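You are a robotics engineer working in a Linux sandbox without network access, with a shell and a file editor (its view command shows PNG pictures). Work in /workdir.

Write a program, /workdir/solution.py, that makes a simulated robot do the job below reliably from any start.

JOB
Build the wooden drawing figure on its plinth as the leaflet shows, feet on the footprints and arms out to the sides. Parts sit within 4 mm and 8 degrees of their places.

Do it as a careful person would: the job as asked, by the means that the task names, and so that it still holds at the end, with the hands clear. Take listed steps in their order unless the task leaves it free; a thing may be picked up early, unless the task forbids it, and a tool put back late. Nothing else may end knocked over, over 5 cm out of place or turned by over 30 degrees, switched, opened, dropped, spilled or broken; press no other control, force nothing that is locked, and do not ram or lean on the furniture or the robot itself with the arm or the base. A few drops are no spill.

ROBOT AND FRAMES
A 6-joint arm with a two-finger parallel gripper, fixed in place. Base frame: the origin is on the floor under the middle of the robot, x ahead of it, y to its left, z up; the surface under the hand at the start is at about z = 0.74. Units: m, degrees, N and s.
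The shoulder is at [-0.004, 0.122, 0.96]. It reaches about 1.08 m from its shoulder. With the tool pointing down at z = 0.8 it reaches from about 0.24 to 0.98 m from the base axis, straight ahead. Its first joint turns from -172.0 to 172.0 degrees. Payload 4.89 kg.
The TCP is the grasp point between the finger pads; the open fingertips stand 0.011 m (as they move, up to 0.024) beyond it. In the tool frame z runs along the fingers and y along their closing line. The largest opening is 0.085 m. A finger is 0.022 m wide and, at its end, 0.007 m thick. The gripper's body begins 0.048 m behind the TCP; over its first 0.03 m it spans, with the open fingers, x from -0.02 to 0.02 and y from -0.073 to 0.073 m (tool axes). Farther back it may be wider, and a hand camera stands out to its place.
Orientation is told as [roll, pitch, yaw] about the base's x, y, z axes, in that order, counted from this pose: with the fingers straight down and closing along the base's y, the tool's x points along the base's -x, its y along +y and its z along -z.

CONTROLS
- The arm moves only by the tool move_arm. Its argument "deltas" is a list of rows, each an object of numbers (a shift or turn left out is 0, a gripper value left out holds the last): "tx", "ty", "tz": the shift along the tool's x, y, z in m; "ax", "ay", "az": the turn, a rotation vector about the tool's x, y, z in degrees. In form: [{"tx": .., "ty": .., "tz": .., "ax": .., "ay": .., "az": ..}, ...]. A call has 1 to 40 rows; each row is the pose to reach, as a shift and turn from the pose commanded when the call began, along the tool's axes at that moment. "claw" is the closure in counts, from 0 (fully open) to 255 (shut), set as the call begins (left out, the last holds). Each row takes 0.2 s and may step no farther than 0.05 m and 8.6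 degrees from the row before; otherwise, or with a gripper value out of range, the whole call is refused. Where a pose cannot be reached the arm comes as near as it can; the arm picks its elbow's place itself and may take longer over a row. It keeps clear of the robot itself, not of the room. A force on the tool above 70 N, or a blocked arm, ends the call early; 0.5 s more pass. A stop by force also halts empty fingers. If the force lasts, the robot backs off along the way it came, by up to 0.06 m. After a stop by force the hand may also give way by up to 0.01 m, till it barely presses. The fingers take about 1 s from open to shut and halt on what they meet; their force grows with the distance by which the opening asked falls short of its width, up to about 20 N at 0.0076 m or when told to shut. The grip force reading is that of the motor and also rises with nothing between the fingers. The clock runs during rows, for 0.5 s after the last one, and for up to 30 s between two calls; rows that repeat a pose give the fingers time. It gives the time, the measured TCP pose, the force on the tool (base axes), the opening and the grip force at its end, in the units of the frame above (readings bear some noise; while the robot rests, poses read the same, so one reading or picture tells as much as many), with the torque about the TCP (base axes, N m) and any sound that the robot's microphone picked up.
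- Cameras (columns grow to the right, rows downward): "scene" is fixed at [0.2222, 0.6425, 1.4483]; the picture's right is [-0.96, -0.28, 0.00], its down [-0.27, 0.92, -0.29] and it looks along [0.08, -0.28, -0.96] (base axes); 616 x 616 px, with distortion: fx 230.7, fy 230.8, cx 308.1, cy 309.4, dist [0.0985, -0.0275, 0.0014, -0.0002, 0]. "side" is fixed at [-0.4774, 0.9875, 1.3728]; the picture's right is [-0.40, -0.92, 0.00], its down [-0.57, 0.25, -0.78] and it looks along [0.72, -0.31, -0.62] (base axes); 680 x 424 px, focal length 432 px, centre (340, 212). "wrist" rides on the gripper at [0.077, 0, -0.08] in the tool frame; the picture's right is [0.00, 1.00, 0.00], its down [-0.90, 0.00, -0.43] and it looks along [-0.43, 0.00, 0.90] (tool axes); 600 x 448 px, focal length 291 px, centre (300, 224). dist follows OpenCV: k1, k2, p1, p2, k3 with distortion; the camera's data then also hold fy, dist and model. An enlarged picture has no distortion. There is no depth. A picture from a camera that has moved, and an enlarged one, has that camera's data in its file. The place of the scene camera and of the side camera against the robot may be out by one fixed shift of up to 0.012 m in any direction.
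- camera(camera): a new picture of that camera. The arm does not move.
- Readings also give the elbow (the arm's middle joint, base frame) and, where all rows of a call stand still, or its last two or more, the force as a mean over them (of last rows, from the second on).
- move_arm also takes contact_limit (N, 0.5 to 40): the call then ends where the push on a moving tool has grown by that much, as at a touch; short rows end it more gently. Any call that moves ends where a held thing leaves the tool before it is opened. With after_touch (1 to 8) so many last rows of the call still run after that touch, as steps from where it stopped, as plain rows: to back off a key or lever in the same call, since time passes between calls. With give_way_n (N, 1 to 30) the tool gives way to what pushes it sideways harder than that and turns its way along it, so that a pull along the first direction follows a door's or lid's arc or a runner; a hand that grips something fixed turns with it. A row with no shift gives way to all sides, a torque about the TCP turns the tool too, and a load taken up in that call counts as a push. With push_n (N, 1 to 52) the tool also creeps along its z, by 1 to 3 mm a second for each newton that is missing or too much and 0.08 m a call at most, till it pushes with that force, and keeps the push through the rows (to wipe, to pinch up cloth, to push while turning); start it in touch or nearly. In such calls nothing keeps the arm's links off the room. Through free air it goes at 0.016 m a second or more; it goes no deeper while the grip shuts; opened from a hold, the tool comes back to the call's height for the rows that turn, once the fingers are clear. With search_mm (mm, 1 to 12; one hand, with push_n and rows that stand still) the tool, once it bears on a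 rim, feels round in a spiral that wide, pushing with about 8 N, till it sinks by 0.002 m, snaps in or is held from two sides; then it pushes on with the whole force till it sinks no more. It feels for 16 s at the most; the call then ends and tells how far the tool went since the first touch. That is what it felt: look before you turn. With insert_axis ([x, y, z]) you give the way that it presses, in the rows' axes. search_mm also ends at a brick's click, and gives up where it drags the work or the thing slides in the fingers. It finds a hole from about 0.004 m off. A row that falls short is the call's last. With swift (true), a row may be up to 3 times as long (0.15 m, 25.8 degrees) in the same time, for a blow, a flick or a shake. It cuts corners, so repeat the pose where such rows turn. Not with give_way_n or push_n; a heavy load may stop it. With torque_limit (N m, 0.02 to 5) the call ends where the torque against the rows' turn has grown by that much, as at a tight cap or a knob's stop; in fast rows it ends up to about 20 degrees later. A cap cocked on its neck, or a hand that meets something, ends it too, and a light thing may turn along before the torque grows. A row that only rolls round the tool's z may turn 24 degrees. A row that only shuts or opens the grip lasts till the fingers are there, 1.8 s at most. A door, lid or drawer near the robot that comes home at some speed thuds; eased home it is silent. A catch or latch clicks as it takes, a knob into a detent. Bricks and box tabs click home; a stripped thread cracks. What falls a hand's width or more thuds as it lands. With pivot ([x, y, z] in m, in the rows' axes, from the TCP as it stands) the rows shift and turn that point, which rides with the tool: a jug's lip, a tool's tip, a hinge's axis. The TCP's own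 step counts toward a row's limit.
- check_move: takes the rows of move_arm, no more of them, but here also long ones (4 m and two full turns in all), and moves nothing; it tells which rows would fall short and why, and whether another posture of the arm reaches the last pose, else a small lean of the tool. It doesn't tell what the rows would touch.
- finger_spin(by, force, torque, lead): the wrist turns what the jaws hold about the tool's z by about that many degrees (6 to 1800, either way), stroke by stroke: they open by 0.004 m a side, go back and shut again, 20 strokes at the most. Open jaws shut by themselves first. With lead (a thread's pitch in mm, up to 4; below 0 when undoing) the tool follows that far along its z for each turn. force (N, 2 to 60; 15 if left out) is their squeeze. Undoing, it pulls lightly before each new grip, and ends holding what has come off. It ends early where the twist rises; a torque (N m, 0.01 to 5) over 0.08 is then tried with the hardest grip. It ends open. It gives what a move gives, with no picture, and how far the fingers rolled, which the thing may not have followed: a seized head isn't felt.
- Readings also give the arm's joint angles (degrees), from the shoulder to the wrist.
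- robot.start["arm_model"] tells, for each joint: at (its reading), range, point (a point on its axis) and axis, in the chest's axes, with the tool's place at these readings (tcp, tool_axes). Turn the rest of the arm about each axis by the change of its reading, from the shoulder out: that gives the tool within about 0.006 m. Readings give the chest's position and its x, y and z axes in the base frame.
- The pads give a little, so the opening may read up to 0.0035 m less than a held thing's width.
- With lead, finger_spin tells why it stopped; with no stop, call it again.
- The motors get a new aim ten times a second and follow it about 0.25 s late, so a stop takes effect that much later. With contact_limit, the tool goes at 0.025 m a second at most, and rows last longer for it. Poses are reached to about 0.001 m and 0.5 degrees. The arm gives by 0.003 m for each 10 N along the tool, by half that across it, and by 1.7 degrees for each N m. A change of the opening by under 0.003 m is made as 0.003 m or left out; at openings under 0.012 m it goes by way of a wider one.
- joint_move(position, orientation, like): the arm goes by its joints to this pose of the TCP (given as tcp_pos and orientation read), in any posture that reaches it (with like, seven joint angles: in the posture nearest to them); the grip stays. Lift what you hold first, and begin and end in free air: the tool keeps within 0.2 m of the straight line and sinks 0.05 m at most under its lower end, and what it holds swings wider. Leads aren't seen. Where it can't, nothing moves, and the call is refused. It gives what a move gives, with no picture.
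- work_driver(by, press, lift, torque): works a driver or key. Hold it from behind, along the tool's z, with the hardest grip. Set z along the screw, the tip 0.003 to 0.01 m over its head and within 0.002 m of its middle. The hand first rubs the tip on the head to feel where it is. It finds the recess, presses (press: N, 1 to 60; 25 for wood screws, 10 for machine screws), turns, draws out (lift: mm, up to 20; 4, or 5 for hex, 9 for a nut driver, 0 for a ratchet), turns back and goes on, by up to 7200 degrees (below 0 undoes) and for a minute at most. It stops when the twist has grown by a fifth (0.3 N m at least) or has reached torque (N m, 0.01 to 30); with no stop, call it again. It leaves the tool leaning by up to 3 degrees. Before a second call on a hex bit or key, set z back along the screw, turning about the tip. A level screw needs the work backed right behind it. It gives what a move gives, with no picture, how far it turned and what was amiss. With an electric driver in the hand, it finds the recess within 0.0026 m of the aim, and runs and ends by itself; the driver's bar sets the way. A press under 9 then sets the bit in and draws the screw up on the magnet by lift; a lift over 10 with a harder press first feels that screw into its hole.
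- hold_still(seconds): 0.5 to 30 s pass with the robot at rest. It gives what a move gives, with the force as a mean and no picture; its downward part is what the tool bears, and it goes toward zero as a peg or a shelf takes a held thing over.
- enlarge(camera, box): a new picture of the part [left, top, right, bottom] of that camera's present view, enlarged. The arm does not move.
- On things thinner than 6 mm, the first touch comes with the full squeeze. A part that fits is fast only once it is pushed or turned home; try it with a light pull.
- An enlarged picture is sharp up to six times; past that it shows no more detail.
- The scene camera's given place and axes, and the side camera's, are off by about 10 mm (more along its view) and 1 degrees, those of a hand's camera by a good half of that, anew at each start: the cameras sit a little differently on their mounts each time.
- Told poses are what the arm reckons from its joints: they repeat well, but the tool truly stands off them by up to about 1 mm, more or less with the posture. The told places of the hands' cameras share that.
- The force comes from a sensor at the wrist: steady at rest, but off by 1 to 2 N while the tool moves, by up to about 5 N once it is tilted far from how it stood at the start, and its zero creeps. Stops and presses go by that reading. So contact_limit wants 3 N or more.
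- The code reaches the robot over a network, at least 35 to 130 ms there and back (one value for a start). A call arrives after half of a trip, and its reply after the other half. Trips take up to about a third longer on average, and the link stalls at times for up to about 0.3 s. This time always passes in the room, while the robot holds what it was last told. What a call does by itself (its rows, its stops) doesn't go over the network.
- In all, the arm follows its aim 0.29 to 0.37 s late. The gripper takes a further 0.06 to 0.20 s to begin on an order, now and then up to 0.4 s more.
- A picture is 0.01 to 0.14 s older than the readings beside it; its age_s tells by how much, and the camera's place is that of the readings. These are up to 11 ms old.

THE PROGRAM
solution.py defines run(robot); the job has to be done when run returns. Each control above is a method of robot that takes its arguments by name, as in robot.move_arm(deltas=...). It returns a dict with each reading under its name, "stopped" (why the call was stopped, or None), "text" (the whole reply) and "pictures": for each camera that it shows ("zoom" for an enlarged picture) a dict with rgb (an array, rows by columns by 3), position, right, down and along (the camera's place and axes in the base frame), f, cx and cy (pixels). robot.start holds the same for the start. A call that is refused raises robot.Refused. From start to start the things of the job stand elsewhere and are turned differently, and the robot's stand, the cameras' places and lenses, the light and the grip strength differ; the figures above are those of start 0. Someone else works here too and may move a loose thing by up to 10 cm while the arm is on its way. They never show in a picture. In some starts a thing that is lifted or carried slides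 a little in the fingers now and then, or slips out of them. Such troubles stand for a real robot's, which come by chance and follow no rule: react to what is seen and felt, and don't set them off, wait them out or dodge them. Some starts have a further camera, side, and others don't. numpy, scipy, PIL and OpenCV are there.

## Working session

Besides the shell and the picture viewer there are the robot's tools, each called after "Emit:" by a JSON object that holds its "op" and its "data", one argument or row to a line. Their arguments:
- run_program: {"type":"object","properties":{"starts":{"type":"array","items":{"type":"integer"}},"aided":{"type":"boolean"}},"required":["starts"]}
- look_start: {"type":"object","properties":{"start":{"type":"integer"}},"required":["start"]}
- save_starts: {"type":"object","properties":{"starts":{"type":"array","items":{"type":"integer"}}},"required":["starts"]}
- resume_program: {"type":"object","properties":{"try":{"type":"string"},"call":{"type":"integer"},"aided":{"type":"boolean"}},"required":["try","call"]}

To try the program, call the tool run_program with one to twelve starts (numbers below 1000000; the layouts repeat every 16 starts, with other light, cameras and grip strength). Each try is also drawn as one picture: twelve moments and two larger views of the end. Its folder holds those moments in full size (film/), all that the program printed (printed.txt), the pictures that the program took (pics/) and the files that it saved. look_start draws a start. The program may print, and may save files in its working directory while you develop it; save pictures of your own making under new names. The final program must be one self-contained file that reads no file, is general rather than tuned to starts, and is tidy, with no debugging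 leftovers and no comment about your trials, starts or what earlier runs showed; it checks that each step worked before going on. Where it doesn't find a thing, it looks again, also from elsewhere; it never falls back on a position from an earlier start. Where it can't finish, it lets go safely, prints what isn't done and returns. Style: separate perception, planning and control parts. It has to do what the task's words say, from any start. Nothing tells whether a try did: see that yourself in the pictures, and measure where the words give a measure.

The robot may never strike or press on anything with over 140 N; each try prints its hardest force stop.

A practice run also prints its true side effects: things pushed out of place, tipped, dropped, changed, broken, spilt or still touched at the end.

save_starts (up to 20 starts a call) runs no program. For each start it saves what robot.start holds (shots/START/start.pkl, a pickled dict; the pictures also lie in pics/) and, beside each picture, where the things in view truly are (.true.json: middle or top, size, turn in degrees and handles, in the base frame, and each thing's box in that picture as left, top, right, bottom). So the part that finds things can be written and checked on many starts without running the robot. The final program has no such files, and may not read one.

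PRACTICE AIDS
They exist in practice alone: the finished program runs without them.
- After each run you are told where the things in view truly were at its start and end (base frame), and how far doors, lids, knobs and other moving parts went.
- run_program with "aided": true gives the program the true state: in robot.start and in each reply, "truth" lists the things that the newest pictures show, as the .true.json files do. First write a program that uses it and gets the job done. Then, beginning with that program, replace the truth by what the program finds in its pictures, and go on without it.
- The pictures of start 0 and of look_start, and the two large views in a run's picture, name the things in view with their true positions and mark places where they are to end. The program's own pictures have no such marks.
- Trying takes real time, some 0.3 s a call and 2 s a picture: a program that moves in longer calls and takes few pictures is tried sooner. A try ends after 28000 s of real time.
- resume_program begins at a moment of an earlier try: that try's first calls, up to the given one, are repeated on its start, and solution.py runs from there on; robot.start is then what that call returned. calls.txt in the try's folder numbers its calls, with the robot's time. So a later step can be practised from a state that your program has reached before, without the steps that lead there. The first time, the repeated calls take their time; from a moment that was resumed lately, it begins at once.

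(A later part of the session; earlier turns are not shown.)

```bash
cd /workdir && cat src/c_vision.py
```

```text
# ======================================================================================
# Perception, part 1: pictures, and shapes fitted to their outlines
# ======================================================================================

MOUNT_SPREAD = (0.007, 0.007, 0.014, 0.012, 0.012, 0.012)


class View:
    """A wrist picture. mount is the camera's true seat against its told one; screens are the hand and its load."""

    def __init__(self, picture, tool, mount, screens=()):
        self.rgb = picture.get("rgb")
        self.tool, self.mount, self.screens = tool, mount, list(screens)
        self.focal = picture["f"]
        self.centre = np.array([picture["cx"], picture["cy"]]) - 0.5
        self.size = np.array(self.rgb.shape[1::-1])
        self.white = (0.0, 0.0, 0.0)

    @property
    def pose(self):
        return self.tool @ CAMERA_ON_TOOL @ self.mount

    def from_tool(self):
        """The same picture with the tool at the origin, past the bare hand."""
        view = copy.copy(self)
        view.tool, view.screens = np.eye(4), [Thing(self.screens[0].shape, np.eye(4))]
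        return view

    def local(self, points):
        pose = self.pose
        return (np.asarray(points) - pose[:3, 3]) @ pose[:3, :3]

    def project(self, points):
        local = self.local(points)
        return local[..., :2] / np.maximum(local[..., 2:], 0.01) * self.focal + self.centre

    def contains(self, pixels, margin=0):
        return np.all((pixels >= margin) & (pixels <= self.size - 1 - margin), axis=-1)

    def pixel_size(self, point):
        return max(self.local(point)[2], 0.02) / self.focal

    def rays(self, pixels):
        flat = (np.asarray(pixels, float) - self.centre) / self.focal
        return np.concatenate([flat, np.ones_like(flat[..., :1])], -1) @ self.pose[:3, :3].T

    def tones(self, blur):
        """Lightness, yellowness and redness as logarithms, so that shade changes only the first."""
        return self.blurred_tones(max(round(2 * blur) / 2, 0.7), self.white)

    @functools.lru_cache(maxsize=30)
    def blurred_tones(self, blur, white):
        smooth = cv2.GaussianBlur(self.rgb.astype(np.float32), (0, 0), blur)
        red, green, blue = np.moveaxis(np.log(smooth + 8) - np.float32(white), 2, 0)
        return np.dstack([(red + green + blue) / 3, green - blue, red - green])

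    @property
    def grain(self):
        """The usual contrast between neighbouring points, as it would be at the lightness of white."""
        return self.raw_grain / np.exp(np.mean(self.white))

    def raw_grain(self):
        tones = cv2.blur(self.blurred_tones(0.7, (0.0, 0.0, 0.0)), (1, 4))[::5]
        return np.median(contrast(tones[:, 2:], tones[:, :-2]) * np.exp(tones[:, 2:, 0]))

    def sample(self, image, pixels):
        return cv2.remap(image, pixels.astype(np.float32), None, cv2.INTER_LINEAR, borderMode=cv2.BORDER_REPLICATE)

    def silhouette(self, things):
        """The pixels that the things cover. The plinth's disc is left out, since parts may lie on it."""
        mask = np.zeros(self.rgb.shape[:2], np.uint8)
        for thing in things:
            for piece in (piece for piece in thing.shape.pieces if piece.look == "wood"):
                corners = np.round(self.project(apply(thing.pose, piece.points)) * 8).astype(np.int32)
                cv2.fillConvexPoly(mask, cv2.convexHull(corners), 1, shift=3)
        return mask


def woodness(tones):
    """From 0 to 1: how much a tone looks like the figure's pale wood, which is more yellow than red."""
    yellow, red = tones[..., 1], tones[..., 2]
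    return np.clip(np.minimum.reduce([(yellow - 0.07) / 0.12, (yellow - red + 0.06) / 0.08, (0.72 - yellow) / 0.1]), 0, 1)


def contrast(inner, outer):
    change = inner - outer
    return np.sqrt(change[..., 0] ** 2 + 6 * change[..., 1] ** 2 + 3 * change[..., 2] ** 2)


def edge_strength(inner, outer, look, grain):
    """From 0 to 1: how much a change of tone looks like the outline of a piece, and not like the picture's grain."""
    if look == "wood":
        noise = 2 * grain * np.exp(-0.5 * (inner + outer)[..., 0])
        size = np.sqrt(np.maximum(contrast(inner, outer) ** 2 - noise ** 2, 0))
    else:
        size = np.maximum((inner - outer)[..., 0] * (1 if look == "light" else -1), 0)
    return size / (size + 0.12)


def plausibility(inner, look):
    return 0.1 + 0.9 * woodness(inner) if look == "wood" else 1.0


def rim(view, corners, spacing):
    """Evenly spaced points on a convex piece's outline, with their outward normals in the picture."""
    pixels = view.project(corners)
    order = cv2.convexHull(pixels.astype(np.float32), returnPoints=False).ravel()
    corners, pixels = corners[order], pixels[order]
    sides = np.roll(pixels, -1, 0) - pixels
    lengths = np.linalg.norm(sides, axis=1) + 1e-9
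    normals = sides[:, ::-1] * (1, -1) / lengths[:, None]
    normals *= np.sign(np.sum(normals * (pixels - pixels.mean(0))))
    ends = np.r_[0, np.cumsum(lengths)]
    along = np.arange(0.5 * spacing, ends[-1], max(spacing, ends[-1] / 1500))
    side = np.searchsorted(ends, along) - 1
    share = ((along - ends[side]) / lengths[side])[:, None]
    return (1 - share) * corners[side] + share * np.roll(corners, -1, 0)[side], normals[side]


def unhidden(view, points, thing, margin, but=None):
    """Which points the thing leaves in sight."""
    free = np.ones(len(points), bool)
    pixels, back = view.project(points), inverse(thing.pose)
    eye, slack = apply(back, view.pose[:3, 3]), max(margin, 0) * view.focal / 0.04
    for piece in thing.shape.pieces:
        corners = view.project(apply(thing.pose, piece.points))
        near = free & np.all((pixels > corners.min(0) - slack) & (pixels < corners.max(0) + slack), 1)
        if piece is not but and near.any():
            free[near] = ~piece.hides(eye, apply(back, points[near]), margin)
    return free


def outline(view, thing, others, spacing):
    """The thing's visible outline: points, picture normals and the looks of their pieces."""
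    found = []
    for piece in thing.shape.pieces:
        points, normals = rim(view, apply(thing.pose, piece.points), spacing)
        keep = view.contains(view.project(points), 5)
        keep[keep] = unhidden(view, points[keep], thing, -0.1 * MM, piece)
        found.append((points[keep], normals[keep], np.full(keep.sum(), piece.look, object)))
    points, normals, looks = (np.concatenate(column) for column in zip(*found))
    keep = np.ones(len(points), bool)
    for other, margin in [(o, 1.2 * MM) for o in view.screens] + [(o, -0.1 * MM) for o in others]:
        if other is not thing and keep.any():
            keep[keep] = unhidden(view, points[keep], other, margin)
    return points[keep], normals[keep], looks[keep]


def find_edges(view, pixels, normals, looks, reach):
    """Edges along each normal within reach (pixels): their offsets and their weights."""
    stride = max(1.0, reach / 10)
    steps = np.arange(-int(reach / stride) - 5, int(reach / stride) + 3) * stride
    lines = pixels[:, None] + normals[:, None] * steps[:, None]
    across = normals[:, None, ::-1] * (-1.5, 1.5) * stride
    tones = sum(view.sample(view.tones(0.6 * stride), lines + k * across) for k in (-1, 0, 1)) / 3
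    strength, likely = np.zeros((2, len(pixels), len(steps) - 4))
    for look in set(looks):
        these = tones[looks == look]
        strength[looks == look] = edge_strength(these[:, 2:-2], these[:, 4:], look, view.grain)
        likely[looks == look] = plausibility(these[:, :-4], look)
    before, here, after = strength[:, :-2], strength[:, 1:-1], strength[:, 2:]
    shift = np.clip(0.5 * (after - before) / (2 * here - before - after + 1e-9), -0.5, 0.5)
    weights = np.where((here > before) & (here >= after), np.maximum(here - 0.15, 0) / 0.85, 0)
    return steps[4:-2] + shift * stride, weights * likely[:, 1:-1]


def motion_rows(points, direction, frame):
    """How a small shift and turn of the frame moves each point along its direction."""
    axes = frame[:3, :3]
    return np.c_[direction @ axes, np.cross(points - frame[:3, 3], direction) @ axes]


def picture_slopes(view, points, normals):
    """The directions in which a point's motion shows along a picture normal, in metres at the point."""
    local = view.local(points)
    return np.c_[normals, -np.sum(normals * local[:, :2], 1) / local[:, 2]] @ view.pose[:3, :3].T


class Body:
    """A thing whose pose is sought. It may shift and turn in its frame by about spread, and rides on its parent."""

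    def __init__(self, thing, spread, frame=None, parent=None):
        self.start, self.parent = thing.pose, parent
        self.thing = Thing(thing.shape, thing.pose)
        self.frame = pose_of(thing.pose[:3, 3]) if frame is None else frame
        self.spread = np.maximum(np.asarray(spread, float), 1e-6)
        self.state = np.zeros(6)
        self.support = self.presence = 0.0  # the shares of its outline that meet an edge closely, and roughly
        self.length = 0.0  # of the outline that meets an edge

    @property
    def carried(self):
        return np.eye(4) if self.parent is None else self.parent.motion

    @property
    def motion(self):
        return self.carried @ self.frame @ pose_of(self.state[:3], turn(self.state[3:])) @ inverse(self.frame)

    @property
    def pose(self):
        return self.motion @ self.start

    @property
    def frame_now(self):
        return self.carried @ self.frame @ pose_of(self.state[:3])


class Fitter:
    """Fits bodies to pictures: a random search for the rough pose, then least squares on the edges."""

    def __init__(self, views, bodies, others=()):
        self.views, self.bodies = views, bodies
        self.things = [body.thing for body in bodies] + list(others)
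        self.random = np.random.default_rng(0)

    def outlines(self, body, spacing):
        for each in self.bodies:
            each.thing.pose = each.pose
        for view in self.views:
            scale = view.pixel_size(body.thing.pose[:3, 3])
            points, normals, looks = outline(view, body.thing, self.things, max(2.0, spacing / scale))
            if len(points):
                yield view, scale, points, normals, looks, max(2.0 * scale, spacing)

    def sweep(self, body, share, grain):
        """Tries many poses round the present one and keeps the one whose outline meets most edges."""
        tries = np.r_[[np.zeros(6)], self.random.normal(size=(500, 6)) * body.spread * share]
        score = -0.5 * np.sum(((body.state + tries) / body.spread) ** 2, 1)
        for view, scale, points, normals, looks, _ in self.outlines(body, 2.5 * MM):
            flows = [motion_rows(points, picture_slopes(view, points, np.tile(axis, (len(points), 1))),
                                 body.frame_now) * (view.focal / view.local(points)[:, 2:]) for axis in np.eye(2)]
            pixels = view.project(points) + np.stack([tries @ flow.T for flow in flows], -1)
            span = max(1.0, grain / scale)
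            inner, outer = (view.sample(view.tones(0.6 * span), pixels + k * span * normals) for k in (-1, 1))
            for look in set(looks):
                these = looks == look
                score += 3 * np.sum(edge_strength(inner[:, these], outer[:, these], look, view.grain)
                                    * plausibility(inner[:, these], look), 1)
        body.state = body.state + tries[score.argmax()]

    def measure(self, reach, with_mount):
        """For all outline points: motion rows, edge offsets (m), edge weights, owner, length and pixel size."""
        found = []
        for index, body in enumerate(self.bodies):
            for view, scale, points, normals, looks, spacing in self.outlines(body, 0.7 * MM):
                offsets, weights = find_edges(view, view.project(points), normals, looks, max(3, reach / scale))
                best = np.argsort(-weights, 1)[:, :4]
                slopes = picture_slopes(view, points, normals)
                rows = np.zeros((len(points), len(self.bodies) + 1, 6))
                link = body
                while link is not None:
                    rows[:, self.bodies.index(link)] = motion_rows(points, slopes, link.frame_now)
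                    link = link.parent
                rows[:, -1] = -motion_rows(points, slopes, view.pose) * with_mount
                sizes = view.local(points)[:, 2] / view.focal
                found.append((rows.reshape(len(points), -1), np.take_along_axis(offsets, best, 1) * sizes[:, None],
                              np.take_along_axis(weights, best, 1), np.full(len(points), index),
                              np.full(len(points), spacing), sizes))
        return [np.concatenate(column) for column in zip(*found)]

    def refine(self, reach, mount_state=None):
        """One round of least squares, in which each outline point draws toward the edges near it."""
        found = self.measure(reach, mount_state is not None)
        if not found:
            return np.zeros(6)
        rows, offsets, weights, owner, lengths, sizes = found
        state = np.concatenate([body.state for body in self.bodies] + [np.zeros(6) if mount_state is None
                                                                        else mount_state])
        prior = 1 / np.concatenate([body.spread for body in self.bodies] + [MOUNT_SPREAD]) ** 2
        finest = np.maximum(0.15 * MM, 0.6 * sizes)
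        step = np.zeros(len(state))
        for width in np.geomspace(0.5 * reach, 0.2 * reach, 8):
            width = np.maximum(width, finest)
            pull = weights * np.exp(-0.5 * ((offsets - (rows @ step)[:, None]) / width[:, None]) ** 2)
            total = pull.sum(1)
            aim = np.sum(pull * offsets, 1) / (total + 1e-9)
            trust = total / (total + 0.15) * lengths / (6 * MM) / np.maximum(0.5 * width, 1.5 * finest) ** 2
            normal = rows.T @ (trust[:, None] * rows) + np.diag(prior)
            step = np.linalg.solve(normal, rows.T @ (trust * aim) - prior * state)
        misses = np.abs(offsets - (rows @ step)[:, None]) / np.maximum(0.3 * MM, sizes)[:, None]
        closely, roughly = (np.clip(np.max(weights * (misses < most), 1) / 0.25, 0, 1) * lengths for most in (1, 2.5))
        for index, body in enumerate(self.bodies):
            body.state = body.state + step[6 * index:6 * index + 6]
            body.length, whole = closely[owner == index].sum(), lengths[owner == index].sum() + 1e-6
            body.support, body.presence = body.length / whole, roughly[owner == index].sum() / whole
        return step[-6:]

    def run(self):
        for body in self.bodies:
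            lever = np.linalg.norm(apply(body.start, body.thing.shape.points) - body.frame[:3, 3], axis=1).max()
            size = max(body.spread[:3].max(), 0.6 * lever * body.spread[3:].max())
            share = 1.0
            while share * size > 0.9 * MM:
                self.sweep(body, share, np.clip(0.4 * share * size, 0.6 * MM, 2.5 * MM))
                share *= 0.5
        for reach in (2.0, 1.2, 0.8):
            self.refine(reach * MM)
        return self.bodies


def fit(views, thing, spread, frame=None, others=()):
    return Fitter(views, [Body(thing, spread, frame)], [other for other in others if other is not thing]).run()[0]


def calibrate(views, plinth):
    """Finds the wrist camera's true seat and the plinth's pose from several views of the plinth."""
    body = Body(plinth, [0.02, 0.02, 0.01, 0, 0, 0.3])
    fitter, state = Fitter(views, [body]), np.zeros(6)
    for reach in (14, 12, 9, 6, 4, 2, 1.2, 0.8):
        for view in views:
            view.mount = pose_of(state[:3], turn(state[3:]))
        state = state + fitter.refine(reach * MM, state)
    return pose_of(state[:3], turn(state[3:])), body
```

```bash
cd /workdir && cat src/d_survey.py
```

```text
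# ======================================================================================
# Perception, part 2: what is on the table
# ======================================================================================

BOARD_HEIGHT = 0.012
LEAFLET_SIZE = (0.43, 0.34)


def level_grid(centre, half, cell, height):
    """Points of a level square: rows run along y, columns along x."""
    steps = np.arange(-round(half / cell), round(half / cell) + 1) * cell
    x, y = np.meshgrid(centre[0] + steps, centre[1] + steps)
    return np.dstack([x, y, np.full_like(x, height)])


def in_sight(view, points, behind=()):
    """Which points of a grid the picture shows, past the hand and the given things."""
    hidden = cv2.dilate(view.silhouette(view.screens), np.ones((15, 15), np.uint8))
    hidden |= cv2.dilate(view.silhouette(behind), np.ones((7, 7), np.uint8))
    pixels = view.project(points)
    return view.contains(pixels, 2) & (view.local(points)[..., 2] > 0.03) & (view.sample(hidden, pixels) == 0)


def plinth_places(view, table):
    """Where the picture shows a dark disc with a light middle, the likeliest first."""
    cell = 4 * MM
    grid = level_grid(view.pose[:3, 3], 0.9, cell, table + 0.015)
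    light, seen = view.sample(view.tones(1)[..., 0], view.project(grid)), in_sight(view, grid)
    middle, score = cv2.GaussianBlur(light, (0, 0), 0.012 / cell), 0.0
    for angle in np.arange(0, 360, 15) * DEG:
        top, beside = (tuple(np.round(heading(angle)[:2] * radius / cell).astype(int)) for radius in (0.047, 0.076))
        on_top, both_seen = np.roll(light, top, (0, 1)), np.roll(seen, top, (0, 1)) & np.roll(seen, beside, (0, 1))
        score += both_seen * np.clip(np.minimum(np.roll(light, beside, (0, 1)), middle) - on_top, -0.3, 0.3) / 7.2
    score = cv2.GaussianBlur(score, (0, 0), 1.5)
    peaks = (score == ndimage.maximum_filter(score, 15)) & (score > 0.5)
    return [(*grid[peaks][k][:2], table) for k in np.argsort(-score[peaks])[:3]]


def fit_plinth(views, place, count=8):
    """The plinth near a place, whichever way it is turned."""
    bodies = [fit(views, Thing(PLINTH, pose_of(place, turn(Z * yaw))), [0.005, 0.005, 0.008, 0, 0, 0.15])
              for yaw in np.arange(2 * count) * np.pi / count]
    return max(bodies, key=lambda body: body.support)


def table_white(views, plinth):
    """The logarithm of the table's colour where it is lit, from the ground round the plinth."""
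    grid = level_grid(plinth[:3, 3], 0.16, 8 * MM, plinth[2, 3])
    colours = np.concatenate([view.sample(view.rgb, view.project(grid))[in_sight(view, grid)] for view in views])
    tones = np.log(colours + 8.0)
    return tuple(np.median(tones[tones[:, 2] > np.median(tones[:, 2])], 0))


def wood_map(view, known):
    """How wooden each pixel is and whether it counts; wide wooden areas are furniture, and known things are left out."""
    wood = woodness(view.tones(0.7)).astype(np.float32)
    wide = cv2.morphologyEx((wood > 0.4).astype(np.uint8), cv2.MORPH_OPEN, np.ones((45, 45), np.uint8))
    wood[cv2.dilate(wide, np.ones((25, 25), np.uint8)) > 0] = 0
    hidden = cv2.dilate(view.silhouette(view.screens), np.ones((15, 15), np.uint8))
    hidden |= cv2.dilate(view.silhouette(known), np.ones((5, 5), np.uint8))
    return np.dstack([wood, np.ones_like(wood)]) * (1 - hidden[..., None].astype(np.float32))


def look_up(view, image, points):
    """The image's values where the points show, and zeros where they don't."""
    pixels = np.where(view.local(points)[..., 2:] > 0.03, view.project(points), -9.0)
    return cv2.remap(image, pixels.astype(np.float32), None, cv2.INTER_LINEAR, borderMode=cv2.BORDER_CONSTANT)


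class Finder:
    """Finds loose parts in pictures taken from several sides, as rough guesses for each."""
    CELL = 2 * MM
    FLOORS = (0, BOARD_HEIGHT, PLINTH.pegs[0, 2])
    LEVELS = (0.007, 0.014, 0.021, 0.028)

    def __init__(self, views, table, known, shapes):
        self.views, self.table, self.shapes = views, table, shapes
        self.maps = [wood_map(view, known) for view in views]

    def bulk(self, centre, half):
        """A level grid, and for each of its points how well the pictures agree that wood stands there."""
        grid, bulk = level_grid(centre, half, 4 * MM, self.table), 0.0
        for level in self.LEVELS:
            seen = sum(look_up(view, image, grid + Z * level) for view, image in zip(self.views, self.maps))
            wood, count = np.moveaxis(seen, -1, 0)
            bulk += np.clip((wood - 1.1) / np.maximum(count - 0.9, 0.5) * 2 - 1, 0, 1) * (count > 1.5)
        return grid, bulk

    def guesses(self):
        for shape in self.shapes:
            for index, rest in enumerate(shape.rests):
                turns = 18 if index else 18 // shape.symmetry if shape.symmetry else 1
                for k in range(turns):
                    yield shape, pose_of(rotation=turn(Z * k * 20 * DEG)) @ rest

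    def matches(self, seed):
        """For each way that a part may stand near the seed, the wooden area that it explains, the largest first."""
        level, size, play, shift = 0.015, 61, 18, 10
        grid = level_grid(seed, (size + play) * self.CELL, self.CELL, self.table + level)
        shifts = level_grid((0, 0), shift * self.CELL, self.CELL, 0)
        sights, found = [], []
        for view, image in zip(self.views, self.maps):
            wood, count = np.moveaxis(look_up(view, image, grid), -1, 0)
            eye = view.pose[:3, 3] - grid[size + play, size + play]
            if count[size:-size, size:-size].mean() > 0.3 and np.hypot(*eye[:2]) < 1.5 * eye[2]:
                sights.append((eye, wood - 0.45 * count))
        for shape, pose in self.guesses() if len(sights) > 1 else ():
            scores = np.zeros((len(self.FLOORS), *shifts.shape[:2]))
            pieces = [apply(pose, piece.points) - Z * level for piece in shape.pieces]
            for eye, evidence in sights:
                flat = [(eye + (points - eye) * eye[2] / (eye[2] - points[:, 2:]))[:, :2] for points in pieces]
                area = covered(evidence, [points / self.CELL for points in flat], play)
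                for floor, score in zip(self.FLOORS, scores):
                    parallax = np.clip(eye[:2] / eye[2] * floor / self.CELL, shift - play, play - shift)
                    x, y = np.round(play - shift - parallax).astype(int)
                    score += area[y:y + len(score), x:x + len(score)]
            floor, y, x = np.unravel_index(scores.argmax(), scores.shape)
            found.append((scores.max() / len(sights) * self.CELL ** 2,
                          Thing(shape, shifted(pose, seed + shifts[y, x] + Z * self.FLOORS[floor]))))
        return sorted(found, key=lambda match: -match[0])

    def run(self, centre, half):
        """For each wooden thing in the square, a short list of what it may be."""
        grid, bulk = self.bulk(centre, half)
        bulk = cv2.GaussianBlur(bulk, (0, 0), 2.5)
        peaks = (bulk == ndimage.maximum_filter(bulk, 7)) & (bulk > 0.15)
        for seed in grid[peaks][np.argsort(-bulk[peaks])][:40]:
            matches = self.matches(seed) if self.bulk(seed, 0.016)[1].sum() > 5 else []
            if matches and matches[0][0] > 90 * MM ** 2:
                yield distinct([thing for area, thing in matches if area > 0.6 * matches[0][0]])
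                for view, image in zip(self.views, self.maps):
                    image[cv2.dilate(view.silhouette([matches[0][1]]), np.ones((5, 5), np.uint8)) > 0] = 0


def distinct(things):
    """The first few of each shape that differ in pose, upright ones always among them."""
    kept = []
    for thing in things:
        rivals = [other for other in kept if other.shape is thing.shape and other.upright == thing.upright]
        if len(rivals) < (2 if thing.upright else 4) and all(thing.turn_from(other.pose) > 35 * DEG for other in rivals):
            kept.append(thing)
    return kept


def covered(evidence, outlines, play):
    """The sum of the evidence under convex outlines, drawn round its middle, for each shift up to the play."""
    middle = len(evidence) // 2
    corners = np.clip(np.concatenate(outlines), play - middle + 1, middle - play - 1)
    low, high = np.floor(corners.min(0)).astype(int), np.ceil(corners.max(0)).astype(int) + 1
    mask = np.zeros((high - low)[::-1] * 3, np.uint8)
    for points in outlines:
        cv2.fillConvexPoly(mask, cv2.convexHull(np.round(((points - low) * 3 + 1) * 8).astype(np.int32)), 255, shift=3)
    mask = cv2.resize(mask, None, fx=1 / 3, fy=1 / 3, interpolation=cv2.INTER_AREA).astype(np.float32) / 255
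    (left, top), (right, bottom) = middle + low - play, middle + high + play
    return cv2.matchTemplate(np.ascontiguousarray(evidence[top:bottom, left:right]), mask, cv2.TM_CCORR)


def stereo_points(views):
    """Points in the room at which features of two pictures meet."""
    sift, features, points = cv2.SIFT_create(contrastThreshold=0.02), [], [np.zeros((0, 3))]
    for view in views:
        free = 1 - cv2.dilate(view.silhouette(view.screens), np.ones((15, 15), np.uint8))
        keys, looks = sift.detectAndCompute(cv2.cvtColor(view.rgb, cv2.COLOR_RGB2GRAY), free)
        if len(keys) > 1:
            rays = view.rays([key.pt for key in keys])
            features.append((view.pose[:3, 3], rays / np.linalg.norm(rays, axis=1)[:, None], looks))
    for (eye, rays, looks), (other_eye, other_rays, other_looks) in itertools.combinations(features, 2):
        pairs = [(best.queryIdx, best.trainIdx) for best, second in cv2.BFMatcher().knnMatch(looks, other_looks, 2)
                 if best.distance < 0.8 * second.distance]
        a, b = (some[np.array(pairs, int).reshape(-1, 2)[:, k]] for k, some in enumerate((rays, other_rays)))
        normals, base = np.cross(a, b), other_eye - eye
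        sines = np.linalg.norm(normals, axis=1) + 1e-9
        reach = np.sum(np.cross(base, b) * normals, 1) / sines ** 2
        good = (sines > 0.12) & (np.abs(normals @ base) / sines < 3 * MM) & (reach > 0.1) & (reach < 1.0)
        points.append((eye + a * reach[:, None])[good])
    return np.concatenate(points)


def find_leaflet(points, table):
    """The standing leaflet, from the steep plane that most raised points lie on, or None."""
    points, random, best = points[points[:, 2] > table + 0.025], np.random.default_rng(0), []
    for corners in random.choice(points, (400, 3)) if len(points) > 30 else ():
        normal = unit(np.cross(corners[1] - corners[0], corners[2] - corners[0]))
        on_it = points[np.abs((points - corners[0]) @ normal) < 5 * MM]
        if len(on_it) > len(best) and 0.05 < abs(normal[2]) < 0.85:
            best = on_it
    if len(best) < 30:
        return None
    best = best[cKDTree(best).query(best, 4)[0][:, -1] < 0.04]
    middle = best.mean(0)
    normal = np.linalg.svd(best - middle, full_matrices=False)[2][2]
    normal *= np.sign(normal[2])
    across = unit(np.cross(Z, normal))
    up = np.cross(normal, across)
    left, right = np.percentile((best - middle) @ across, (0.5, 99.5))
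    width, height = LEAFLET_SIZE
    sheet = [(x, y, z) for x in (min(right - width, left - 0.02), max(left + width, right + 0.02))
             for y in (0, height) for z in (0, 3 * MM)]
    return Thing(Shape("leaflet", [np.array(sheet) / MM]),
                 pose_of(middle - up * (middle[2] - table) / up[2], np.c_[across, up, normal]))


def survey_ground(views, table, parts, things):
    """Points on the low things among the parts, such as the peg board; bare places; and points all over the table."""
    cell, places = 5 * MM, np.array([part.middle[:2] for part in parts])
    grid = level_grid(places.mean(0), 0.6, cell, table + 0.6 * BOARD_HEIGHT)
    coloured, lit, count = np.zeros((3, *grid.shape[:2]), np.float32)
    for view in views:
        light, yellow, red = np.moveaxis(view.sample(view.tones(0.7), view.project(grid)), -1, 0)
        seen = in_sight(view, grid, things)
        coloured += seen & ((red > 0.09) | (yellow > 0.2))
        lit += seen & (np.abs(red) < 0.06) & (np.abs(yellow) < 0.1) & (light > -0.3)
        count += seen
    raised = ndimage.binary_opening(ndimage.gaussian_filter(coloured - 0.45 * count, 0.8) > 0.01, iterations=2)
    outside = -inset(grid[..., :2], np.r_[places, places + 0.01, places - (0.01, 0)])
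    clean = ndimage.binary_closing((lit > np.maximum(0.4 * count, 1)) | (outside < 0), iterations=3) & ~raised
    room = ndimage.distance_transform_edt(clean) * cell
    bare = ((room > 0.05) & (outside < 0.16))[::4, ::4]
    patches = ndimage.label(room > 0.02)[0]
    top = grid[np.isin(patches, patches[(outside < 0) & (patches > 0)])]
    return (grid[raised & (outside < 0.1)] * (1, 1, 0) + Z * (table + BOARD_HEIGHT),
            grid[::4, ::4][bare] * (1, 1, 0) + Z * table, np.r_[top[:, :2], places])


def fit_loose(views, thing, others, doubt=1.0):
    """Fits a part that stands or lies by itself."""
    length = np.linalg.svd((thing.points - thing.middle)[:, :2], full_matrices=False)[2][0]
    frame = pose_of(thing.middle, turn(Z * np.arctan2(length[1], length[0])))
    shaped = thing.shape.symmetry > 0
    turns = (0.005, 0.005, 0.15 * shaped) if thing.upright else (0.25 * shaped, 0.12, 0.15)
    return fit(views, thing, np.r_[3 * MM, 3 * MM, 1.5 * MM, turns] * doubt, frame, others)


def overlap(views, thing, others):
    """From 0 to 1: how well the thing's silhouettes cover the wood that is seen there, and nothing else."""
    both, either = 0.0, 1e-9
    for view in views:
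        wood, counts = woodness(view.tones(0.7)), 1 - view.silhouette([*others, *view.screens])
        inside = view.silhouette([thing])
        near = cv2.distanceTransform(1 - inside, cv2.DIST_L2, 3) * view.pixel_size(thing.middle) < 5 * MM
        both += np.sum(counts * wood * inside)
        either += np.sum(counts * near * np.maximum(wood, inside))
    return both / either


def showing(view, thing, others):
    """The share of the thing's surface that lies in the picture and that nothing else covers."""
    points = apply(thing.pose, thing.shape.skin(8 * MM))
    front = [other for other in others if other is not thing and (
        other.shape.name == "leaflet" or view.local(other.middle)[2] < view.local(thing.middle)[2])]
    return in_sight(view, points[None], front).mean()


def telling_views(views, thing, others):
    """Three views that show a thing well, from sides as different as may be."""
    sights = [(showing(view, thing, others), unit(thing.middle - view.pose[:3, 3]), view) for view in views]
    sights, chosen, ways = [sight for sight in sights if sight[0] > 0.4], [], [-Z]
    while sights and len(chosen) < 3:
        best = max(sights, key=lambda sight: sight[0] ** 2 * min(0.7, *(angle_between(sight[1], way) for way in ways)))
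        sights = [sight for sight in sights if sight is not best]
        chosen.append(best[2])
        ways.append(best[1])
    return chosen


def still_there(views, thing, others):
    """Whether wide views agree with a loose part's pose, or don't show its place."""
    views = [view for view in views if showing(view, thing, others) > 0.7]
    return len(views) < 2 or overlap(views, thing, others) > 0.5


def identify(views, guesses, others):
    """For each shape among the guesses, its merit from 0 to 1 and the thing that fits the pictures best."""
    best = {}
    for guess in guesses:
        body = fit_loose(views, guess, others)
        thing = Thing(guess.shape, body.pose)
        merit = body.support * overlap(views, thing, others)
        best[guess.shape] = max(best.get(guess.shape, (-1, None)), (merit, thing), key=lambda pair: pair[0])
    return best


def share_out(sightings, shapes):
    """Gives each of the shapes to at most one of the things sighted, so that they fit best as a whole."""
    merits = np.array([[sighting.get(shape, (0,))[0] for shape in shapes] for sighting in sightings])
    pairs = zip(*linear_sum_assignment(-merits)) if sightings else ()
    return [sightings[row][shapes[column]][1] for row, column in pairs
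            if merits[row, column] > max(0.3, 0.8 * max(merit for merit, _ in sightings[row].values()))]


def stray_wood(view, things, point):
    """Whether the picture shows wood near a point of the table that none of the things accounts for."""
    size = view.pixel_size(point)
    known = cv2.distanceTransform(1 - view.silhouette([*things, *view.screens]), cv2.DIST_L2, 3) * size < 6 * MM
    stray = ndimage.binary_opening((woodness(view.tones(1)) > 0.7) & ~known, iterations=int(4.5 * MM / size) + 1)
    rays = view.rays(np.argwhere(stray)[:, ::-1])
    hits = view.pose[:3, 3] + rays * ((point[2] - view.pose[2, 3]) / np.minimum(rays[:, 2:], -0.01))
    return np.sum(np.linalg.norm(hits - point, axis=1) < 0.09) * size ** 2 > 200 * MM ** 2


def fit_held(view, load):
    """The held part's pose in the tool frame, and whether it sits in the fingers as it was taken."""
    views, pads, spin = [view.from_tool()], pose_of(Z * 0.015), 0.05 * (load.shape.symmetry > 0)

    def fit_freely(pose, rounds):
        spread = [1.5 * MM, 0.7 * MM, 1.5 * MM, 0.025, 0.03, spin]
        body = fit(views, Thing(load.shape, pose), spread, pads)
        for reach in (1.2, 0.8) * rounds:
            body = Body(Thing(load.shape, body.pose), spread, pads)
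            Fitter(views, [body]).refine(reach * MM)
        return body

    tight = fit(views, load, [0.3 * MM, 0.7 * MM, 0.4 * MM, 0.025, 0.007, spin], pads)
    loose = fit_freely(tight.pose, 3)
    if loose.support < 0.85:
        slides = [pads @ pose_of((x * MM, 0, z * MM), turn(Y * angle * DEG)) @ inverse(pads) for angle in range(-15, 16, 5)
                  for x, z in ((0, 0), (3, 2), (-3, -2), (-3, 4), (0, 7), (0, 12))]
        rival = max((fit_freely(slide @ load.pose, 0) for slide in slides), key=lambda body: body.support)
        rival = fit_freely(rival.pose, 2)
        loose = rival if rival.support > loose.support + 0.05 else loose
    moved, ray = (loose.pose - tight.pose)[:3, 3], unit(load.middle - views[0].pose[:3, 3])
    slid = max(np.linalg.norm(np.cross(moved, ray)) / MM, abs(moved @ ray) / (1.7 * MM),
               gap(loose.pose, tight.pose)[1] / (2.5 * DEG))
    if slid > 1 and loose.support > tight.support:
        return loose, False
    return tight, tight.support > 0.6


def fit_figure(views, steps, others):
    """Fits parts of the figure, each riding on the one that bears it, and moves their things to the poses found."""
    bodies = {}
    for step in steps:
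        parent, spin = bodies.get(step.parents[0]) if step.pegs else None, 0.05 * (step.shape.symmetry > 0)
        if step.pegs:
            error = step.socket - step.thing.pose[:3, 3]
            step.thing.pose = shifted(step.thing.pose, error if parent else error * Z)
        shift = (0.5, 0.5, 0.4) if parent else (1.5, 1.5, 0.8)
        bodies[step] = Body(step.thing, np.r_[np.array(shift) * MM, step.play, step.play, spin], parent=parent)
    Fitter(views, list(bodies.values()), [thing for thing in others if all(thing is not s.thing for s in steps)]).run()
    for step, body in bodies.items():
        if body.length < 0.015 or body.support < 0.45:
            body.state = np.zeros(6)
        step.thing.pose = body.pose
    return bodies
```

```bash
cd /workdir && cat src/f_grasps.py src/f_plan.py
```

```text
# ======================================================================================
# Planning, part 2: grasps, and moves from one pose of a part to another
# ======================================================================================

@dataclass
class Grip:
    """Where pads can pinch a part (mm): round a point, along an axis or, without one, any way across z."""
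    point: tuple
    width: float
    axis: np.ndarray = None
    depth: float = 4.0  # how far the fingertips should pass the point
    exact: bool = False  # whether it holds the part truly enough to set it on a peg


GRIPS = {
    FOOT: [Grip((0, -10, 11), 42.1, Y, 8, True), Grip((0, -20, 11), 20.9, X, 8), Grip((0, 0, 18), 14.9),
           Grip((0, -20, 6.8), 13.6, Z, 6), Grip((0, -10, 13), 42.1, Y)],
    SHIN: [Grip((0, 0, 36), 18.3, None, 7, True), Grip((0, 0, 35.1), 70.3, Z, 5), Grip((0, 0, 54.3), 16.8),
           Grip((0, 0, 10), 14.6)],
    THIGH: [Grip((0, 0, 42), 24.0, None, 9, True), Grip((0, 0, 39), 78.1, Z, 5), Grip((0, 0, 60.6), 20.8),
            Grip((0, 0, 12), 18.9)],
    PELVIS: [Grip((0, 0, 12.5), 32.6, Y, 8, True), Grip((0, 0, 12.5), 54.0, X, 8), Grip((0, 0, 36.5), 22.8),
             Grip((0, 0, 27), 53.9, Z, 5)],
    CHEST: [Grip((0, 0, 46.2), 33.2, Y, 18, True), Grip((0, 0, 24), 44.0, X), Grip((0, 0, 62.5), 14.7),
            Grip((0, 0, 38.8), 77.7, Z, 5), Grip((-37, 0, 34), 15.7, Y), Grip((37, 0, 34), 15.7, Y)],
    HEAD: [Grip((0, 0, 22), 29.3, None, 8, True), Grip((0, 0, 20), 40.0, Z, 5)],
    UPPER_ARM: [Grip((25, 0, 8.8), 16.1, Y, 6.3, True), Grip((24.8, 0, 8.3), 69.2, X, 5.5), Grip((25, 0, 8.8), 16.1, Z, 5),
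                Grip((0, 0, 8.8), 19.5, Y, 5), Grip((51, 0, 7.8), 16.8, Y, 5)],
    FOREARM: [Grip((0, 0, 56.5), 9.0, Y, 8, True), Grip((0, 0, 13), 15.8, None, 7, True),
              Grip((0, 0, 24), 15.2, None, 5), Grip((0, 0, 35.1), 70.3, Z, 4), Grip((0, 0, 57), 15.9, X, 2.5)],
}
LEANS = np.outer([0, 10, 20, 30, 38, 45, 52, 58, 64, 70], (1, -1)).ravel()[1:] * DEG
LEAN_COST = 1 / (40 * DEG)
STAND_OFF = 0.05
LIFT = 0.03
FLOOR_GAP = 2.2 * MM  # under the fingertips


@dataclass(eq=False)
class Grasp:
    tool: np.ndarray  # in the part's frame
    width: float  # 0 for a push with shut fingers
    cost: float
    cramped: bool = False  # whether it is for a part that is hemmed in

    @property
    def opening(self):
        return self.width and min(self.width + (0.006 if self.cramped else 0.013), WIDEST)

    @property
    def margin(self):
        return 1.2 * MM if self.cramped else Space.TIGHT


@dataclass
class Move:
    thing: Thing
    grasp: Grasp
    goal: np.ndarray
    cost: float
    step: Step = None  # the step that the move does; without one it sets the part down on the table


def backed_off(tool, distance=STAND_OFF):
    return tool @ pose_of((0, 0, -distance))


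def closing_lines(grip, down):
    """The grip's closing lines that lie about level, in the part's frame."""
    if grip.axis is not None:
        return [grip.axis, -grip.axis] if abs(grip.axis @ down) < 0.65 else []
    if abs(down[2]) > 0.95:
        return [heading(angle) for angle in np.arange(0, 360, 15) * DEG]
    return [unit(np.cross(Z, down)), unit(np.cross(down, Z))]


def fits_hand(shape, grasp):
    """Whether the pads meet the part at the grip, and nothing else of the hand meets it."""
    local = apply(inverse(grasp.tool), shape.skin(1.5 * MM))
    between = (np.abs(local[:, 0]) < 0.012) & (local[:, 2] < fingertips(grasp.width) + MM)
    return (np.abs(local[between, 1]).max() < grasp.width / 2 + 1.0 * MM
            and box_clearance(local, finger_boxes(grasp.width)[1:]) > 2 * MM)


def grasps_of(thing, exact):
    """For each way to come at a thing, the grasps that differ in where the pads meet it and how wide they open."""
    down = -thing.pose[2, :3]
    for rank, grip in enumerate(GRIPS[thing.shape]):
        width = grip.width * MM
        pads = [(grip.depth, 0)] + [(min(grip.depth, depth), aside)
                                    for depth, aside in ((5, 0), (4.5, 4), (4.5, -4), (3.2, 6), (3.2, -6), (3.2, 8), (3.2, -8))]
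        leans = LEANS[:7] if exact else LEANS[:13] if thing.upright else LEANS
        for y, lean in itertools.product(closing_lines(grip, down) if grip.exact or not exact else (), leans):
            z = turn(y * lean) @ unit(down - (down @ y) * y)
            frame = pose_of(np.array(grip.point) * MM, np.c_[np.cross(y, z), y, z])
            cost = abs(lean) / (20 * DEG) + 1.3 * min(rank, 2)
            yield [Grasp(frame @ pose_of((aside * MM, 0, depth * MM - fingertips(width))), width,
                         cost + 0.1 * abs(aside) + 0.5 * (depth < grip.depth) + 1.5 * cramped, cramped)
                   for cramped in (False, True) for depth, aside in pads]


def pushes_of(thing, way, floor):
    """Places for the shut fingers behind a thing, to push it along a level way."""
    side, points = np.cross(Z, way), apply(thing.pose, thing.shape.skin(4 * MM)) - thing.middle
    behind = thing.middle + way * (np.min(points[np.abs(points @ side) < 0.016] @ way) - 0.017)
    leans = [(0, 0), *itertools.product((15, 30, 42, 54), range(0, 360, 30))]
    for (lean, bearing), roll, aside in itertools.product(leans, range(0, 360, 45), (0, 4, -4)):
        rotation = turn(heading(bearing * DEG) * lean * DEG) @ turn(Z * roll * DEG) @ TOOL_DOWN
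        tool = pose_of(behind + aside * MM * side - fingertips(0) * rotation[:, 2], rotation)
        tool = shifted(tool, Z * (floor + FLOOR_GAP - hand_bottom(tool, 0)))
        yield Grasp(inverse(thing.pose) @ tool, 0.0, lean / 20 + 0.2 * abs(aside), True)


def working_cost(space, tool, grasp):
    """How awkward it is to come to this tool pose along the fingers and to leave it upward; inf if impossible."""
    poses = (tool, backed_off(tool), shifted(tool, Z * LIFT), backed_off(tool, STAND_OFF / 2))
    if not all(space.kinematics.reaches(pose) for pose in poses):
        return np.inf
    cost = angle_between(tool[:3, 2], -Z) * LEAN_COST
    for pose in poses:
        least = space.clearance(pose, grasp.opening)
        if least < grasp.margin:
            return np.inf
        cost += 0.4 * max(1 - least / 0.012, 0)
    joints = space.kinematics.solve(poses[1])
    return cost + 2 * max(1 - joints[2] / (35 * DEG), 0) + 2 * max(abs(joints[5]) / (150 * DEG) - 1, 0)


def picks_of(space, thing, exact, bias=lambda grasp: 0.0):
    """The grasps that the arm can take the thing with, and their costs, the cheapest first."""
    picks, floor = [], space.floor_under(thing)
    for grasps in grasps_of(thing, exact):
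        if not space.kinematics.reaches(thing.pose @ grasps[0].tool):
            continue
        options = [(grasp.cost + bias(grasp), grasp) for grasp in grasps
                   if hand_bottom(thing.pose @ grasp.tool, grasp.width) > floor + FLOOR_GAP]
        for cost, grasp in sorted(options, key=lambda option: option[0]):
            cost += working_cost(space, thing.pose @ grasp.tool, grasp) if cost < np.inf else 0
            if cost < np.inf and fits_hand(thing.shape, grasp):
                picks.append((cost, grasp))
                break
    return sorted(picks, key=lambda pick: pick[0])[:120]


def fall_height(table, goal, grasp):
    """How far over its goal a part has to be let go for the fingertips to stay off the table."""
    return max(table + FLOOR_GAP - hand_bottom(goal @ grasp.tool, grasp.width), 0)


def landing_cost(thing, rotation, grasp):
    """How risky it is to let a part go on the table with this rotation: only a squat one may fall a little."""
    goal = Thing(thing.shape, stood(thing.shape, rotation, (0, 0, 0)))
    if (goal.pose @ grasp.tool)[2, 2] > -0.3:
        return np.inf
    fall = fall_height(0, goal.pose, grasp)
    return fall / (2.5 * MM) if fall <= (10 * MM if goal.middle[2] < 0.02 else 0) else np.inf


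def settled(thing, table):
    """A part as it comes to rest when it is let go just over the table."""
    righting = swing(thing.pose[:3, 2], Z) if thing.pose[2, 2] > 0.85 else np.eye(3)
    return Thing(thing.shape, stood(thing.shape, righting @ thing.pose[:3, :3], np.array((*thing.middle[:2], table))))


def best_move(space, thing, picks, goals, extra=lambda tool: 0.0):
    """The cheapest way to take the thing to one of the goals in one grasp, or None."""
    options = [(cost + extra(tool), angle_between(tool[:3, 2], -Z) * LEAN_COST, grasp, goal)
               for cost, grasp in picks for goal in goals for tool in [goal @ grasp.tool]]
    best = Move(thing, None, None, np.inf)
    for cost, least, grasp, goal in sorted(options, key=lambda option: option[0] + option[1])[:1000]:
        if cost + least >= best.cost - 0.02:
            break
        goal = shifted(goal, Z * fall_height(space.table, goal, grasp))
        cost += working_cost(space, goal @ grasp.tool, grasp)
        if cost < best.cost:
            best = Move(thing, grasp, goal, cost)
    return best if best.grasp else None


def viewpoints(space, hover, opening, load=None, count=2):
    """Tool poses round a hovering one from which the camera sees what is under the hand from different sides."""
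    chosen = []
    for side in (1, -1, 0)[:count]:
        offsets = [(x, side * y, z) for z in (0, -0.02, -0.045) for x, y in
                   ((-0.045, 0.04), (-0.02, 0.045), (0, 0.045), (-0.06, 0.015), (0, 0.025), (0.02, 0.03), (0, 0))]
        poses = (hover @ pose_of(offset) for offset in offsets)
        chosen += itertools.islice((pose for pose in poses if space.clearance(pose, opening, load) > 0.01
                                    and all(gap(pose, other)[0] > 0.03 for other in chosen)), 1)
    return chosen if len(chosen) > 1 else chosen + [hover]


def looking_at(point, distance, bearing, lean=0.0):
    """The tool pose whose camera looks at a point, along a bearing, with the fingers leaning that way."""
    rotation = turn(Z * bearing) @ turn(Y * -lean) @ TOOL_DOWN
    camera = pose_of(rotation=rotation) @ CAMERA_ON_TOOL
    return pose_of(np.asarray(point) - distance * camera[:3, 2] - camera[:3, 3], rotation)


def outward_bearing(kinematics, point):
    """The bearing of the camera's view of a point when the wrist is not rolled."""
    return np.arctan2(*(point - kinematics.base)[1::-1]) - 12 * DEG


def calibration_poses(kinematics, point):
    """Near views of a low point with the wrist rolled and leaning in different ways, the fingers above all parts."""
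    outward = outward_bearing(kinematics, point)
    return [looking_at(point, distance, outward + turned * DEG, lean * DEG)
            for distance, turned, lean in ((0.24, 130, 0), (0.24, 40, 0), (0.35, 0, 25), (0.24, -40, 0), (0.24, -130, 0))]


def ring_round(kinematics, point, height, count):
    """Tool poses at a height over the point that look at it from all sides."""
    poses = []
    for turned, lean in zip(np.linspace(-150, 150, count) * DEG, itertools.cycle((3 * DEG, 13 * DEG))):
        pose = looking_at(point, (height + 0.08) / np.cos(25 * DEG + lean), outward_bearing(kinematics, point) + turned, lean)
        poses.append(kinematics.nearest_reached(pose_of((*pose[:2, 3], point[2] + height), pose[:3, :3])))
    return [pose for pose in poses if pose is not None]


# ======================================================================================
# Planning, part 3: what is known of the table, and which move comes next
# ======================================================================================

class World:
    def __init__(self, kinematics):
        self.kinematics = kinematics
        self.table = 0.74  # as the task tells it, until it is measured
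        self.steps, self.loose, self.leaflet = leaflet_steps(), [], []
        self.fixed, self.spots = np.zeros((2, 0, 3))
        self.margins = np.zeros(0)  # from each bare spot to the table's edge

    @property
    def plinth(self):
        return self.steps[0].thing.pose

    @property
    def figure(self):
        return [step.thing for step in self.steps if step.thing]

    @property
    def open_steps(self):
        return [step for step in self.steps if not step.thing]

    @property
    def missing(self):
        """The shapes of the parts that are still needed and whose places aren't known."""
        wanted = Counter(step.shape for step in self.open_steps) - Counter(thing.shape for thing in self.loose)
        return list(wanted.elements())

    def things(self, *but):
        return [thing for thing in self.figure + self.loose if thing not in but]

    def space(self, *but):
        return Space(self.kinematics, self.table, self.fixed, self.things(*but))

    def wary_space(self, *but, turn_of=None):
        """The space for work on the table, with a wide berth round the figure; with turn_of, as it will be at that step."""
        earlier = self.steps[:self.steps.index(turn_of)] if turn_of else []
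        figure = self.figure + [Thing(step.shape, step.drawn(self.plinth)) for step in earlier if not step.thing]
        loose = [thing for thing in self.loose if all(step.shape is not thing.shape for step in earlier)]
        skin = np.concatenate([apply(thing.pose, thing.shape.skin(8 * MM)) for thing in figure if thing not in but])
        berth = [skin[skin[:, 2] > self.table + 0.09] + 0.014 * way for way in (X, -X, Y, -Y, Z)]
        return Space(self.kinematics, self.table, np.concatenate([self.fixed, *berth]),
                     [thing for thing in figure + loose if thing not in but])

    def take_out(self, step):
        """Counts the step, and all that rests on it, as not done."""
        for other in [step, *self.borne_by(step)]:
            other.thing = None

    def borne_by(self, step):
        """The parts in place that rest on this step's part, directly or not, in the order of the leaflet."""
        borne = []
        for other in self.steps:
            if other.thing and any(parent is step or parent in borne for parent in other.parents):
                borne.append(other)
        return borne

    def linked(self, step):
        """The parts in place that lean together with this step's part."""
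        chest = next(other for other in self.steps if other.shape is CHEST)
        upper = [chest, *self.borne_by(chest)]
        return upper if step in upper else [step]


class Planner:
    def __init__(self, world):
        self.world = world
        self.within_reach = {}  # parts that the growing figure won't wall in, with the poses that this holds for
        self.failed = []  # tool poses at which a grasp went wrong
        self.daring = False  # whether grasps may do without the wide berth round the figure

    def next_move(self, step):
        """The move that does the step, or else one that prepares it, or None."""
        things = [thing for thing in self.world.loose if thing.shape is step.shape]
        plans = (self.fitting, self.staging, self.clearing, self.pushing)
        for self.daring, plan in itertools.product((False, True), plans):
            moves = [move for move in (plan(thing, step) for thing in things) if move]
            if moves:
                return min(moves, key=lambda move: move.cost)
        return None

    def early_move(self, step):
        """A move that brings out a part before the figure walls it in, or None."""
        self.daring = False
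        for thing in self.world.loose:
            if thing.shape is not step.shape and gap(self.within_reach.get(thing, np.eye(4)), thing.pose)[0] > 0.005:
                if not self.stays_in_reach(thing) and (move := self.staging(thing)):
                    return move
                self.within_reach[thing] = thing.pose
        return None

    def stays_in_reach(self, thing):
        last_turn = [step for step in self.world.steps if step.shape is thing.shape][-1]
        picks = picks_of(self.world.wary_space(thing, turn_of=last_turn), thing, thing.upright)
        return bool(picks) and picks[0][0] < (2.5 if thing.upright else 4.0)

    def again(self, move, like):
        """The move planned anew for its part's present pose, with the tool as near as may be to the given pose."""
        move = (self.fitting if move.step else self.staging)(move.thing, move.step, like)
        if move is None:
            raise Trouble("the part can't be taken as planned")
        return move

    def space_round(self, thing, *but):
        on_figure = thing.middle[2] > self.world.table + 0.09
        return self.world.space(*but) if on_figure or self.daring else self.world.wary_space(*but)

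    def failure_cost(self, tool):
        gaps = (gap(tool, other) for other in self.failed)
        return 1.5 * sum(distance < 0.015 and angle < 20 * DEG for distance, angle in gaps)

    def picks(self, thing, exact, like=None, extra=lambda grasp: 0.0):
        def bias(grasp):
            tool = thing.pose @ grasp.tool
            return extra(grasp) + self.failure_cost(tool) + (0 if like is None else gap(like, tool)[1])

        return picks_of(self.space_round(thing, thing), thing, exact, bias)

    def fitting(self, thing, step, like=None):
        """The best way to take an upright part straight to its seat, with the camera on the seat's side of the figure."""
        if not thing.upright:
            return None
        plinth = self.world.plinth
        side = np.clip(apply(inverse(plinth), step.drawn(plinth)[:3, 3])[0] / 0.01, -1, 1)

        def blindness(tool):
            facing = tool[:3, 0] @ plinth[:3, 0]
            return 0.4 * (1 - (facing * side if abs(side) > 0.5 else abs(facing)))

        move = best_move(self.world.space(thing), thing, self.picks(thing, True, like),
                         alike(thing.shape, step.seat(plinth)), blindness)
        return move and replace(move, step=step)

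    def staging(self, thing, _=None, like=None, grasp=None):
        """The best way to set a part down in the open, as upright as can be and so that it can be taken on from there."""
        first = None
        for rotation in ways_up(thing):
            for move in itertools.islice(self.placings(thing, rotation, like, grasp), 8):
                first = first or move
                if self.leads_on(move):
                    return move
            if first and first.goal[2, 2] > 0.9:
                break
        return first

    def placings(self, thing, rotation, like=None, grasp=None):
        """Moves that set a part down with this rotation at various spots and yaws; with a grasp, it is held so."""
        cost = functools.partial(landing_cost, thing, rotation)
        picks = [(0.0, grasp)] if grasp else self.picks(thing, False, like, cost)
        if not picks or picks[0][0] == np.inf:
            return
        space, spots = self.world.wary_space(thing), list(enumerate(self.open_spots(thing)))
        for some in (spots[:2], spots[2:4], spots[4:]):
            moves = []
            for (rank, spot), yaws in itertools.product(some, np.arange(0, 360, 18).reshape(4, 5) * DEG):
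                goals = [stood(thing.shape, turn(Z * yaw) @ rotation, spot) for yaw in yaws]
                move = best_move(space, thing, picks, goals)
                moves += [replace(move, cost=move.cost + 0.3 * rank)] if move else []
            yield from sorted(moves, key=lambda move: move.cost)

    def leads_on(self, move):
        """Whether there is a way for a move onto the table, and a next move from there."""
        shape, grasp = move.thing.shape, move.grasp
        try:
            self.world.space(move.thing).route(*(shifted(pose @ grasp.tool, Z * LIFT) for pose in (move.thing.pose, move.goal)),
                                               grasp.width, Thing(shape, inverse(grasp.tool)))
        except NoWay:
            return False
        moved, world = settled(Thing(shape, move.goal), self.world.table), copy.copy(self.world)
        world.loose = [thing for thing in world.loose if thing is not move.thing] + [moved]
        then, step = Planner(world), next(iter(world.open_steps), world.steps[0])
        if not moved.upright:
            return any(next(then.placings(moved, rotation), None) for rotation in ways_up(moved) if rotation[2, 2] > 0.9)
        return then.fitting(moved, step) is not None if step.shape is shape else then.stays_in_reach(moved)

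    def clearing(self, thing, _=None):
        """A move that takes a neighbour out of the way of a part that can't be grasped."""
        near = [other for other in self.world.loose if other is not thing and gap(other.pose, thing.pose)[0] < 0.16]
        for other in sorted(near, key=lambda other: gap(other.pose, thing.pose)[0]):
            if picks_of(self.space_round(thing, thing, other), thing, False) and (move := self.staging(other)):
                return move
        return None

    def pushing(self, thing, _=None):
        """A push that brings a part that can't be grasped to a place where it can."""
        space, cleared = self.space_round(thing), self.space_round(thing, thing)
        moves = [Move(thing, grasp, goal, cost + grasp.cost + self.failure_cost(thing.pose @ grasp.tool))
                 for cost, goal in self.push_goals(thing, cleared)
                 for grasp in pushes_of(thing, unit((goal - thing.pose)[:3, 3]), space.floor_under(thing))]
        for move in sorted(moves, key=lambda move: move.cost):
            start, end = thing.pose @ move.grasp.tool, move.goal @ move.grasp.tool
            if (working_cost(space, start, move.grasp) < np.inf and working_cost(cleared, end, move.grasp) < np.inf
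                    and all(cleared.clearance(pose, 0) > move.grasp.margin for pose in np.linspace(start, end, 20))):
                return move
        return None

    def push_goals(self, thing, space):
        """Poses that a part can be pushed to in a straight line and taken from, with their costs."""
        low = cKDTree(space.points[space.points[:, 2] < space.table + 0.04, :2])
        for angle, length in itertools.product(np.arange(0, 360, 20) * DEG, (0.06, 0.1)):
            moved = Thing(thing.shape, shifted(thing.pose, heading(angle) * length))
            track = low.query(np.linspace(thing.middle, moved.middle, 12)[:, :2])[0]
            if track.min() > min(track[0], 0.02) - 2 * MM and low.query(moved.points[:, :2])[0].min() > 0.008:
                astray = np.linalg.norm((self.world.spots - moved.middle)[:, :2], axis=1).min()
                for cost, _ in picks_of(space, moved, False)[:1]:
                    yield 0.3 * cost + astray / 0.05, moved.pose

    def open_spots(self, thing):
        """A few places with room round them, far from the table's edge and within easy reach, the best first."""
        world = self.world
        taken = np.concatenate([world.fixed, *(other.points for other in world.things(thing))])
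        room = cKDTree(taken[:, :2]).query(world.spots[:, :2])[0]
        radius, from_figure, way = (np.linalg.norm(world.spots[:, :2] - point[:2], axis=1)
                                    for point in (world.kinematics.base, world.plinth[:3, 3], thing.middle))
        merit = (np.minimum(room, 0.1) + 0.5 * np.minimum(world.margins, 0.25) - 0.1 * from_figure - 0.05 * way
                 - 0.5 * np.maximum(np.abs(radius - 0.65) - 0.15, 0))
        merit[(room < 0.055) | (from_figure < 0.17) | (way < 0.04)] = -np.inf
        chosen = []
        for index in np.argsort(-merit)[:np.isfinite(merit).sum()]:
            if len(chosen) < 7 and all(np.linalg.norm(world.spots[index] - spot) > 0.07 for spot in chosen):
                chosen.append(world.spots[index])
        return chosen


def ways_up(thing):
    """The rotations to set a part down in, the most wanted first. A squat part rights itself from a lean."""
    down = -thing.pose[2, :3]
    if thing.shape.squat and not thing.upright:
        yield turn(unit(np.cross(down, -Z)) * 20 * DEG)
    yield np.eye(3)
    if down[2] > 0.5:
        yield from (rest[:3, :3] for rest in thing.shape.rests if abs(rest[2, 2]) < 0.3)
    if not thing.upright:
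        yield thing.pose[:3, :3]
```

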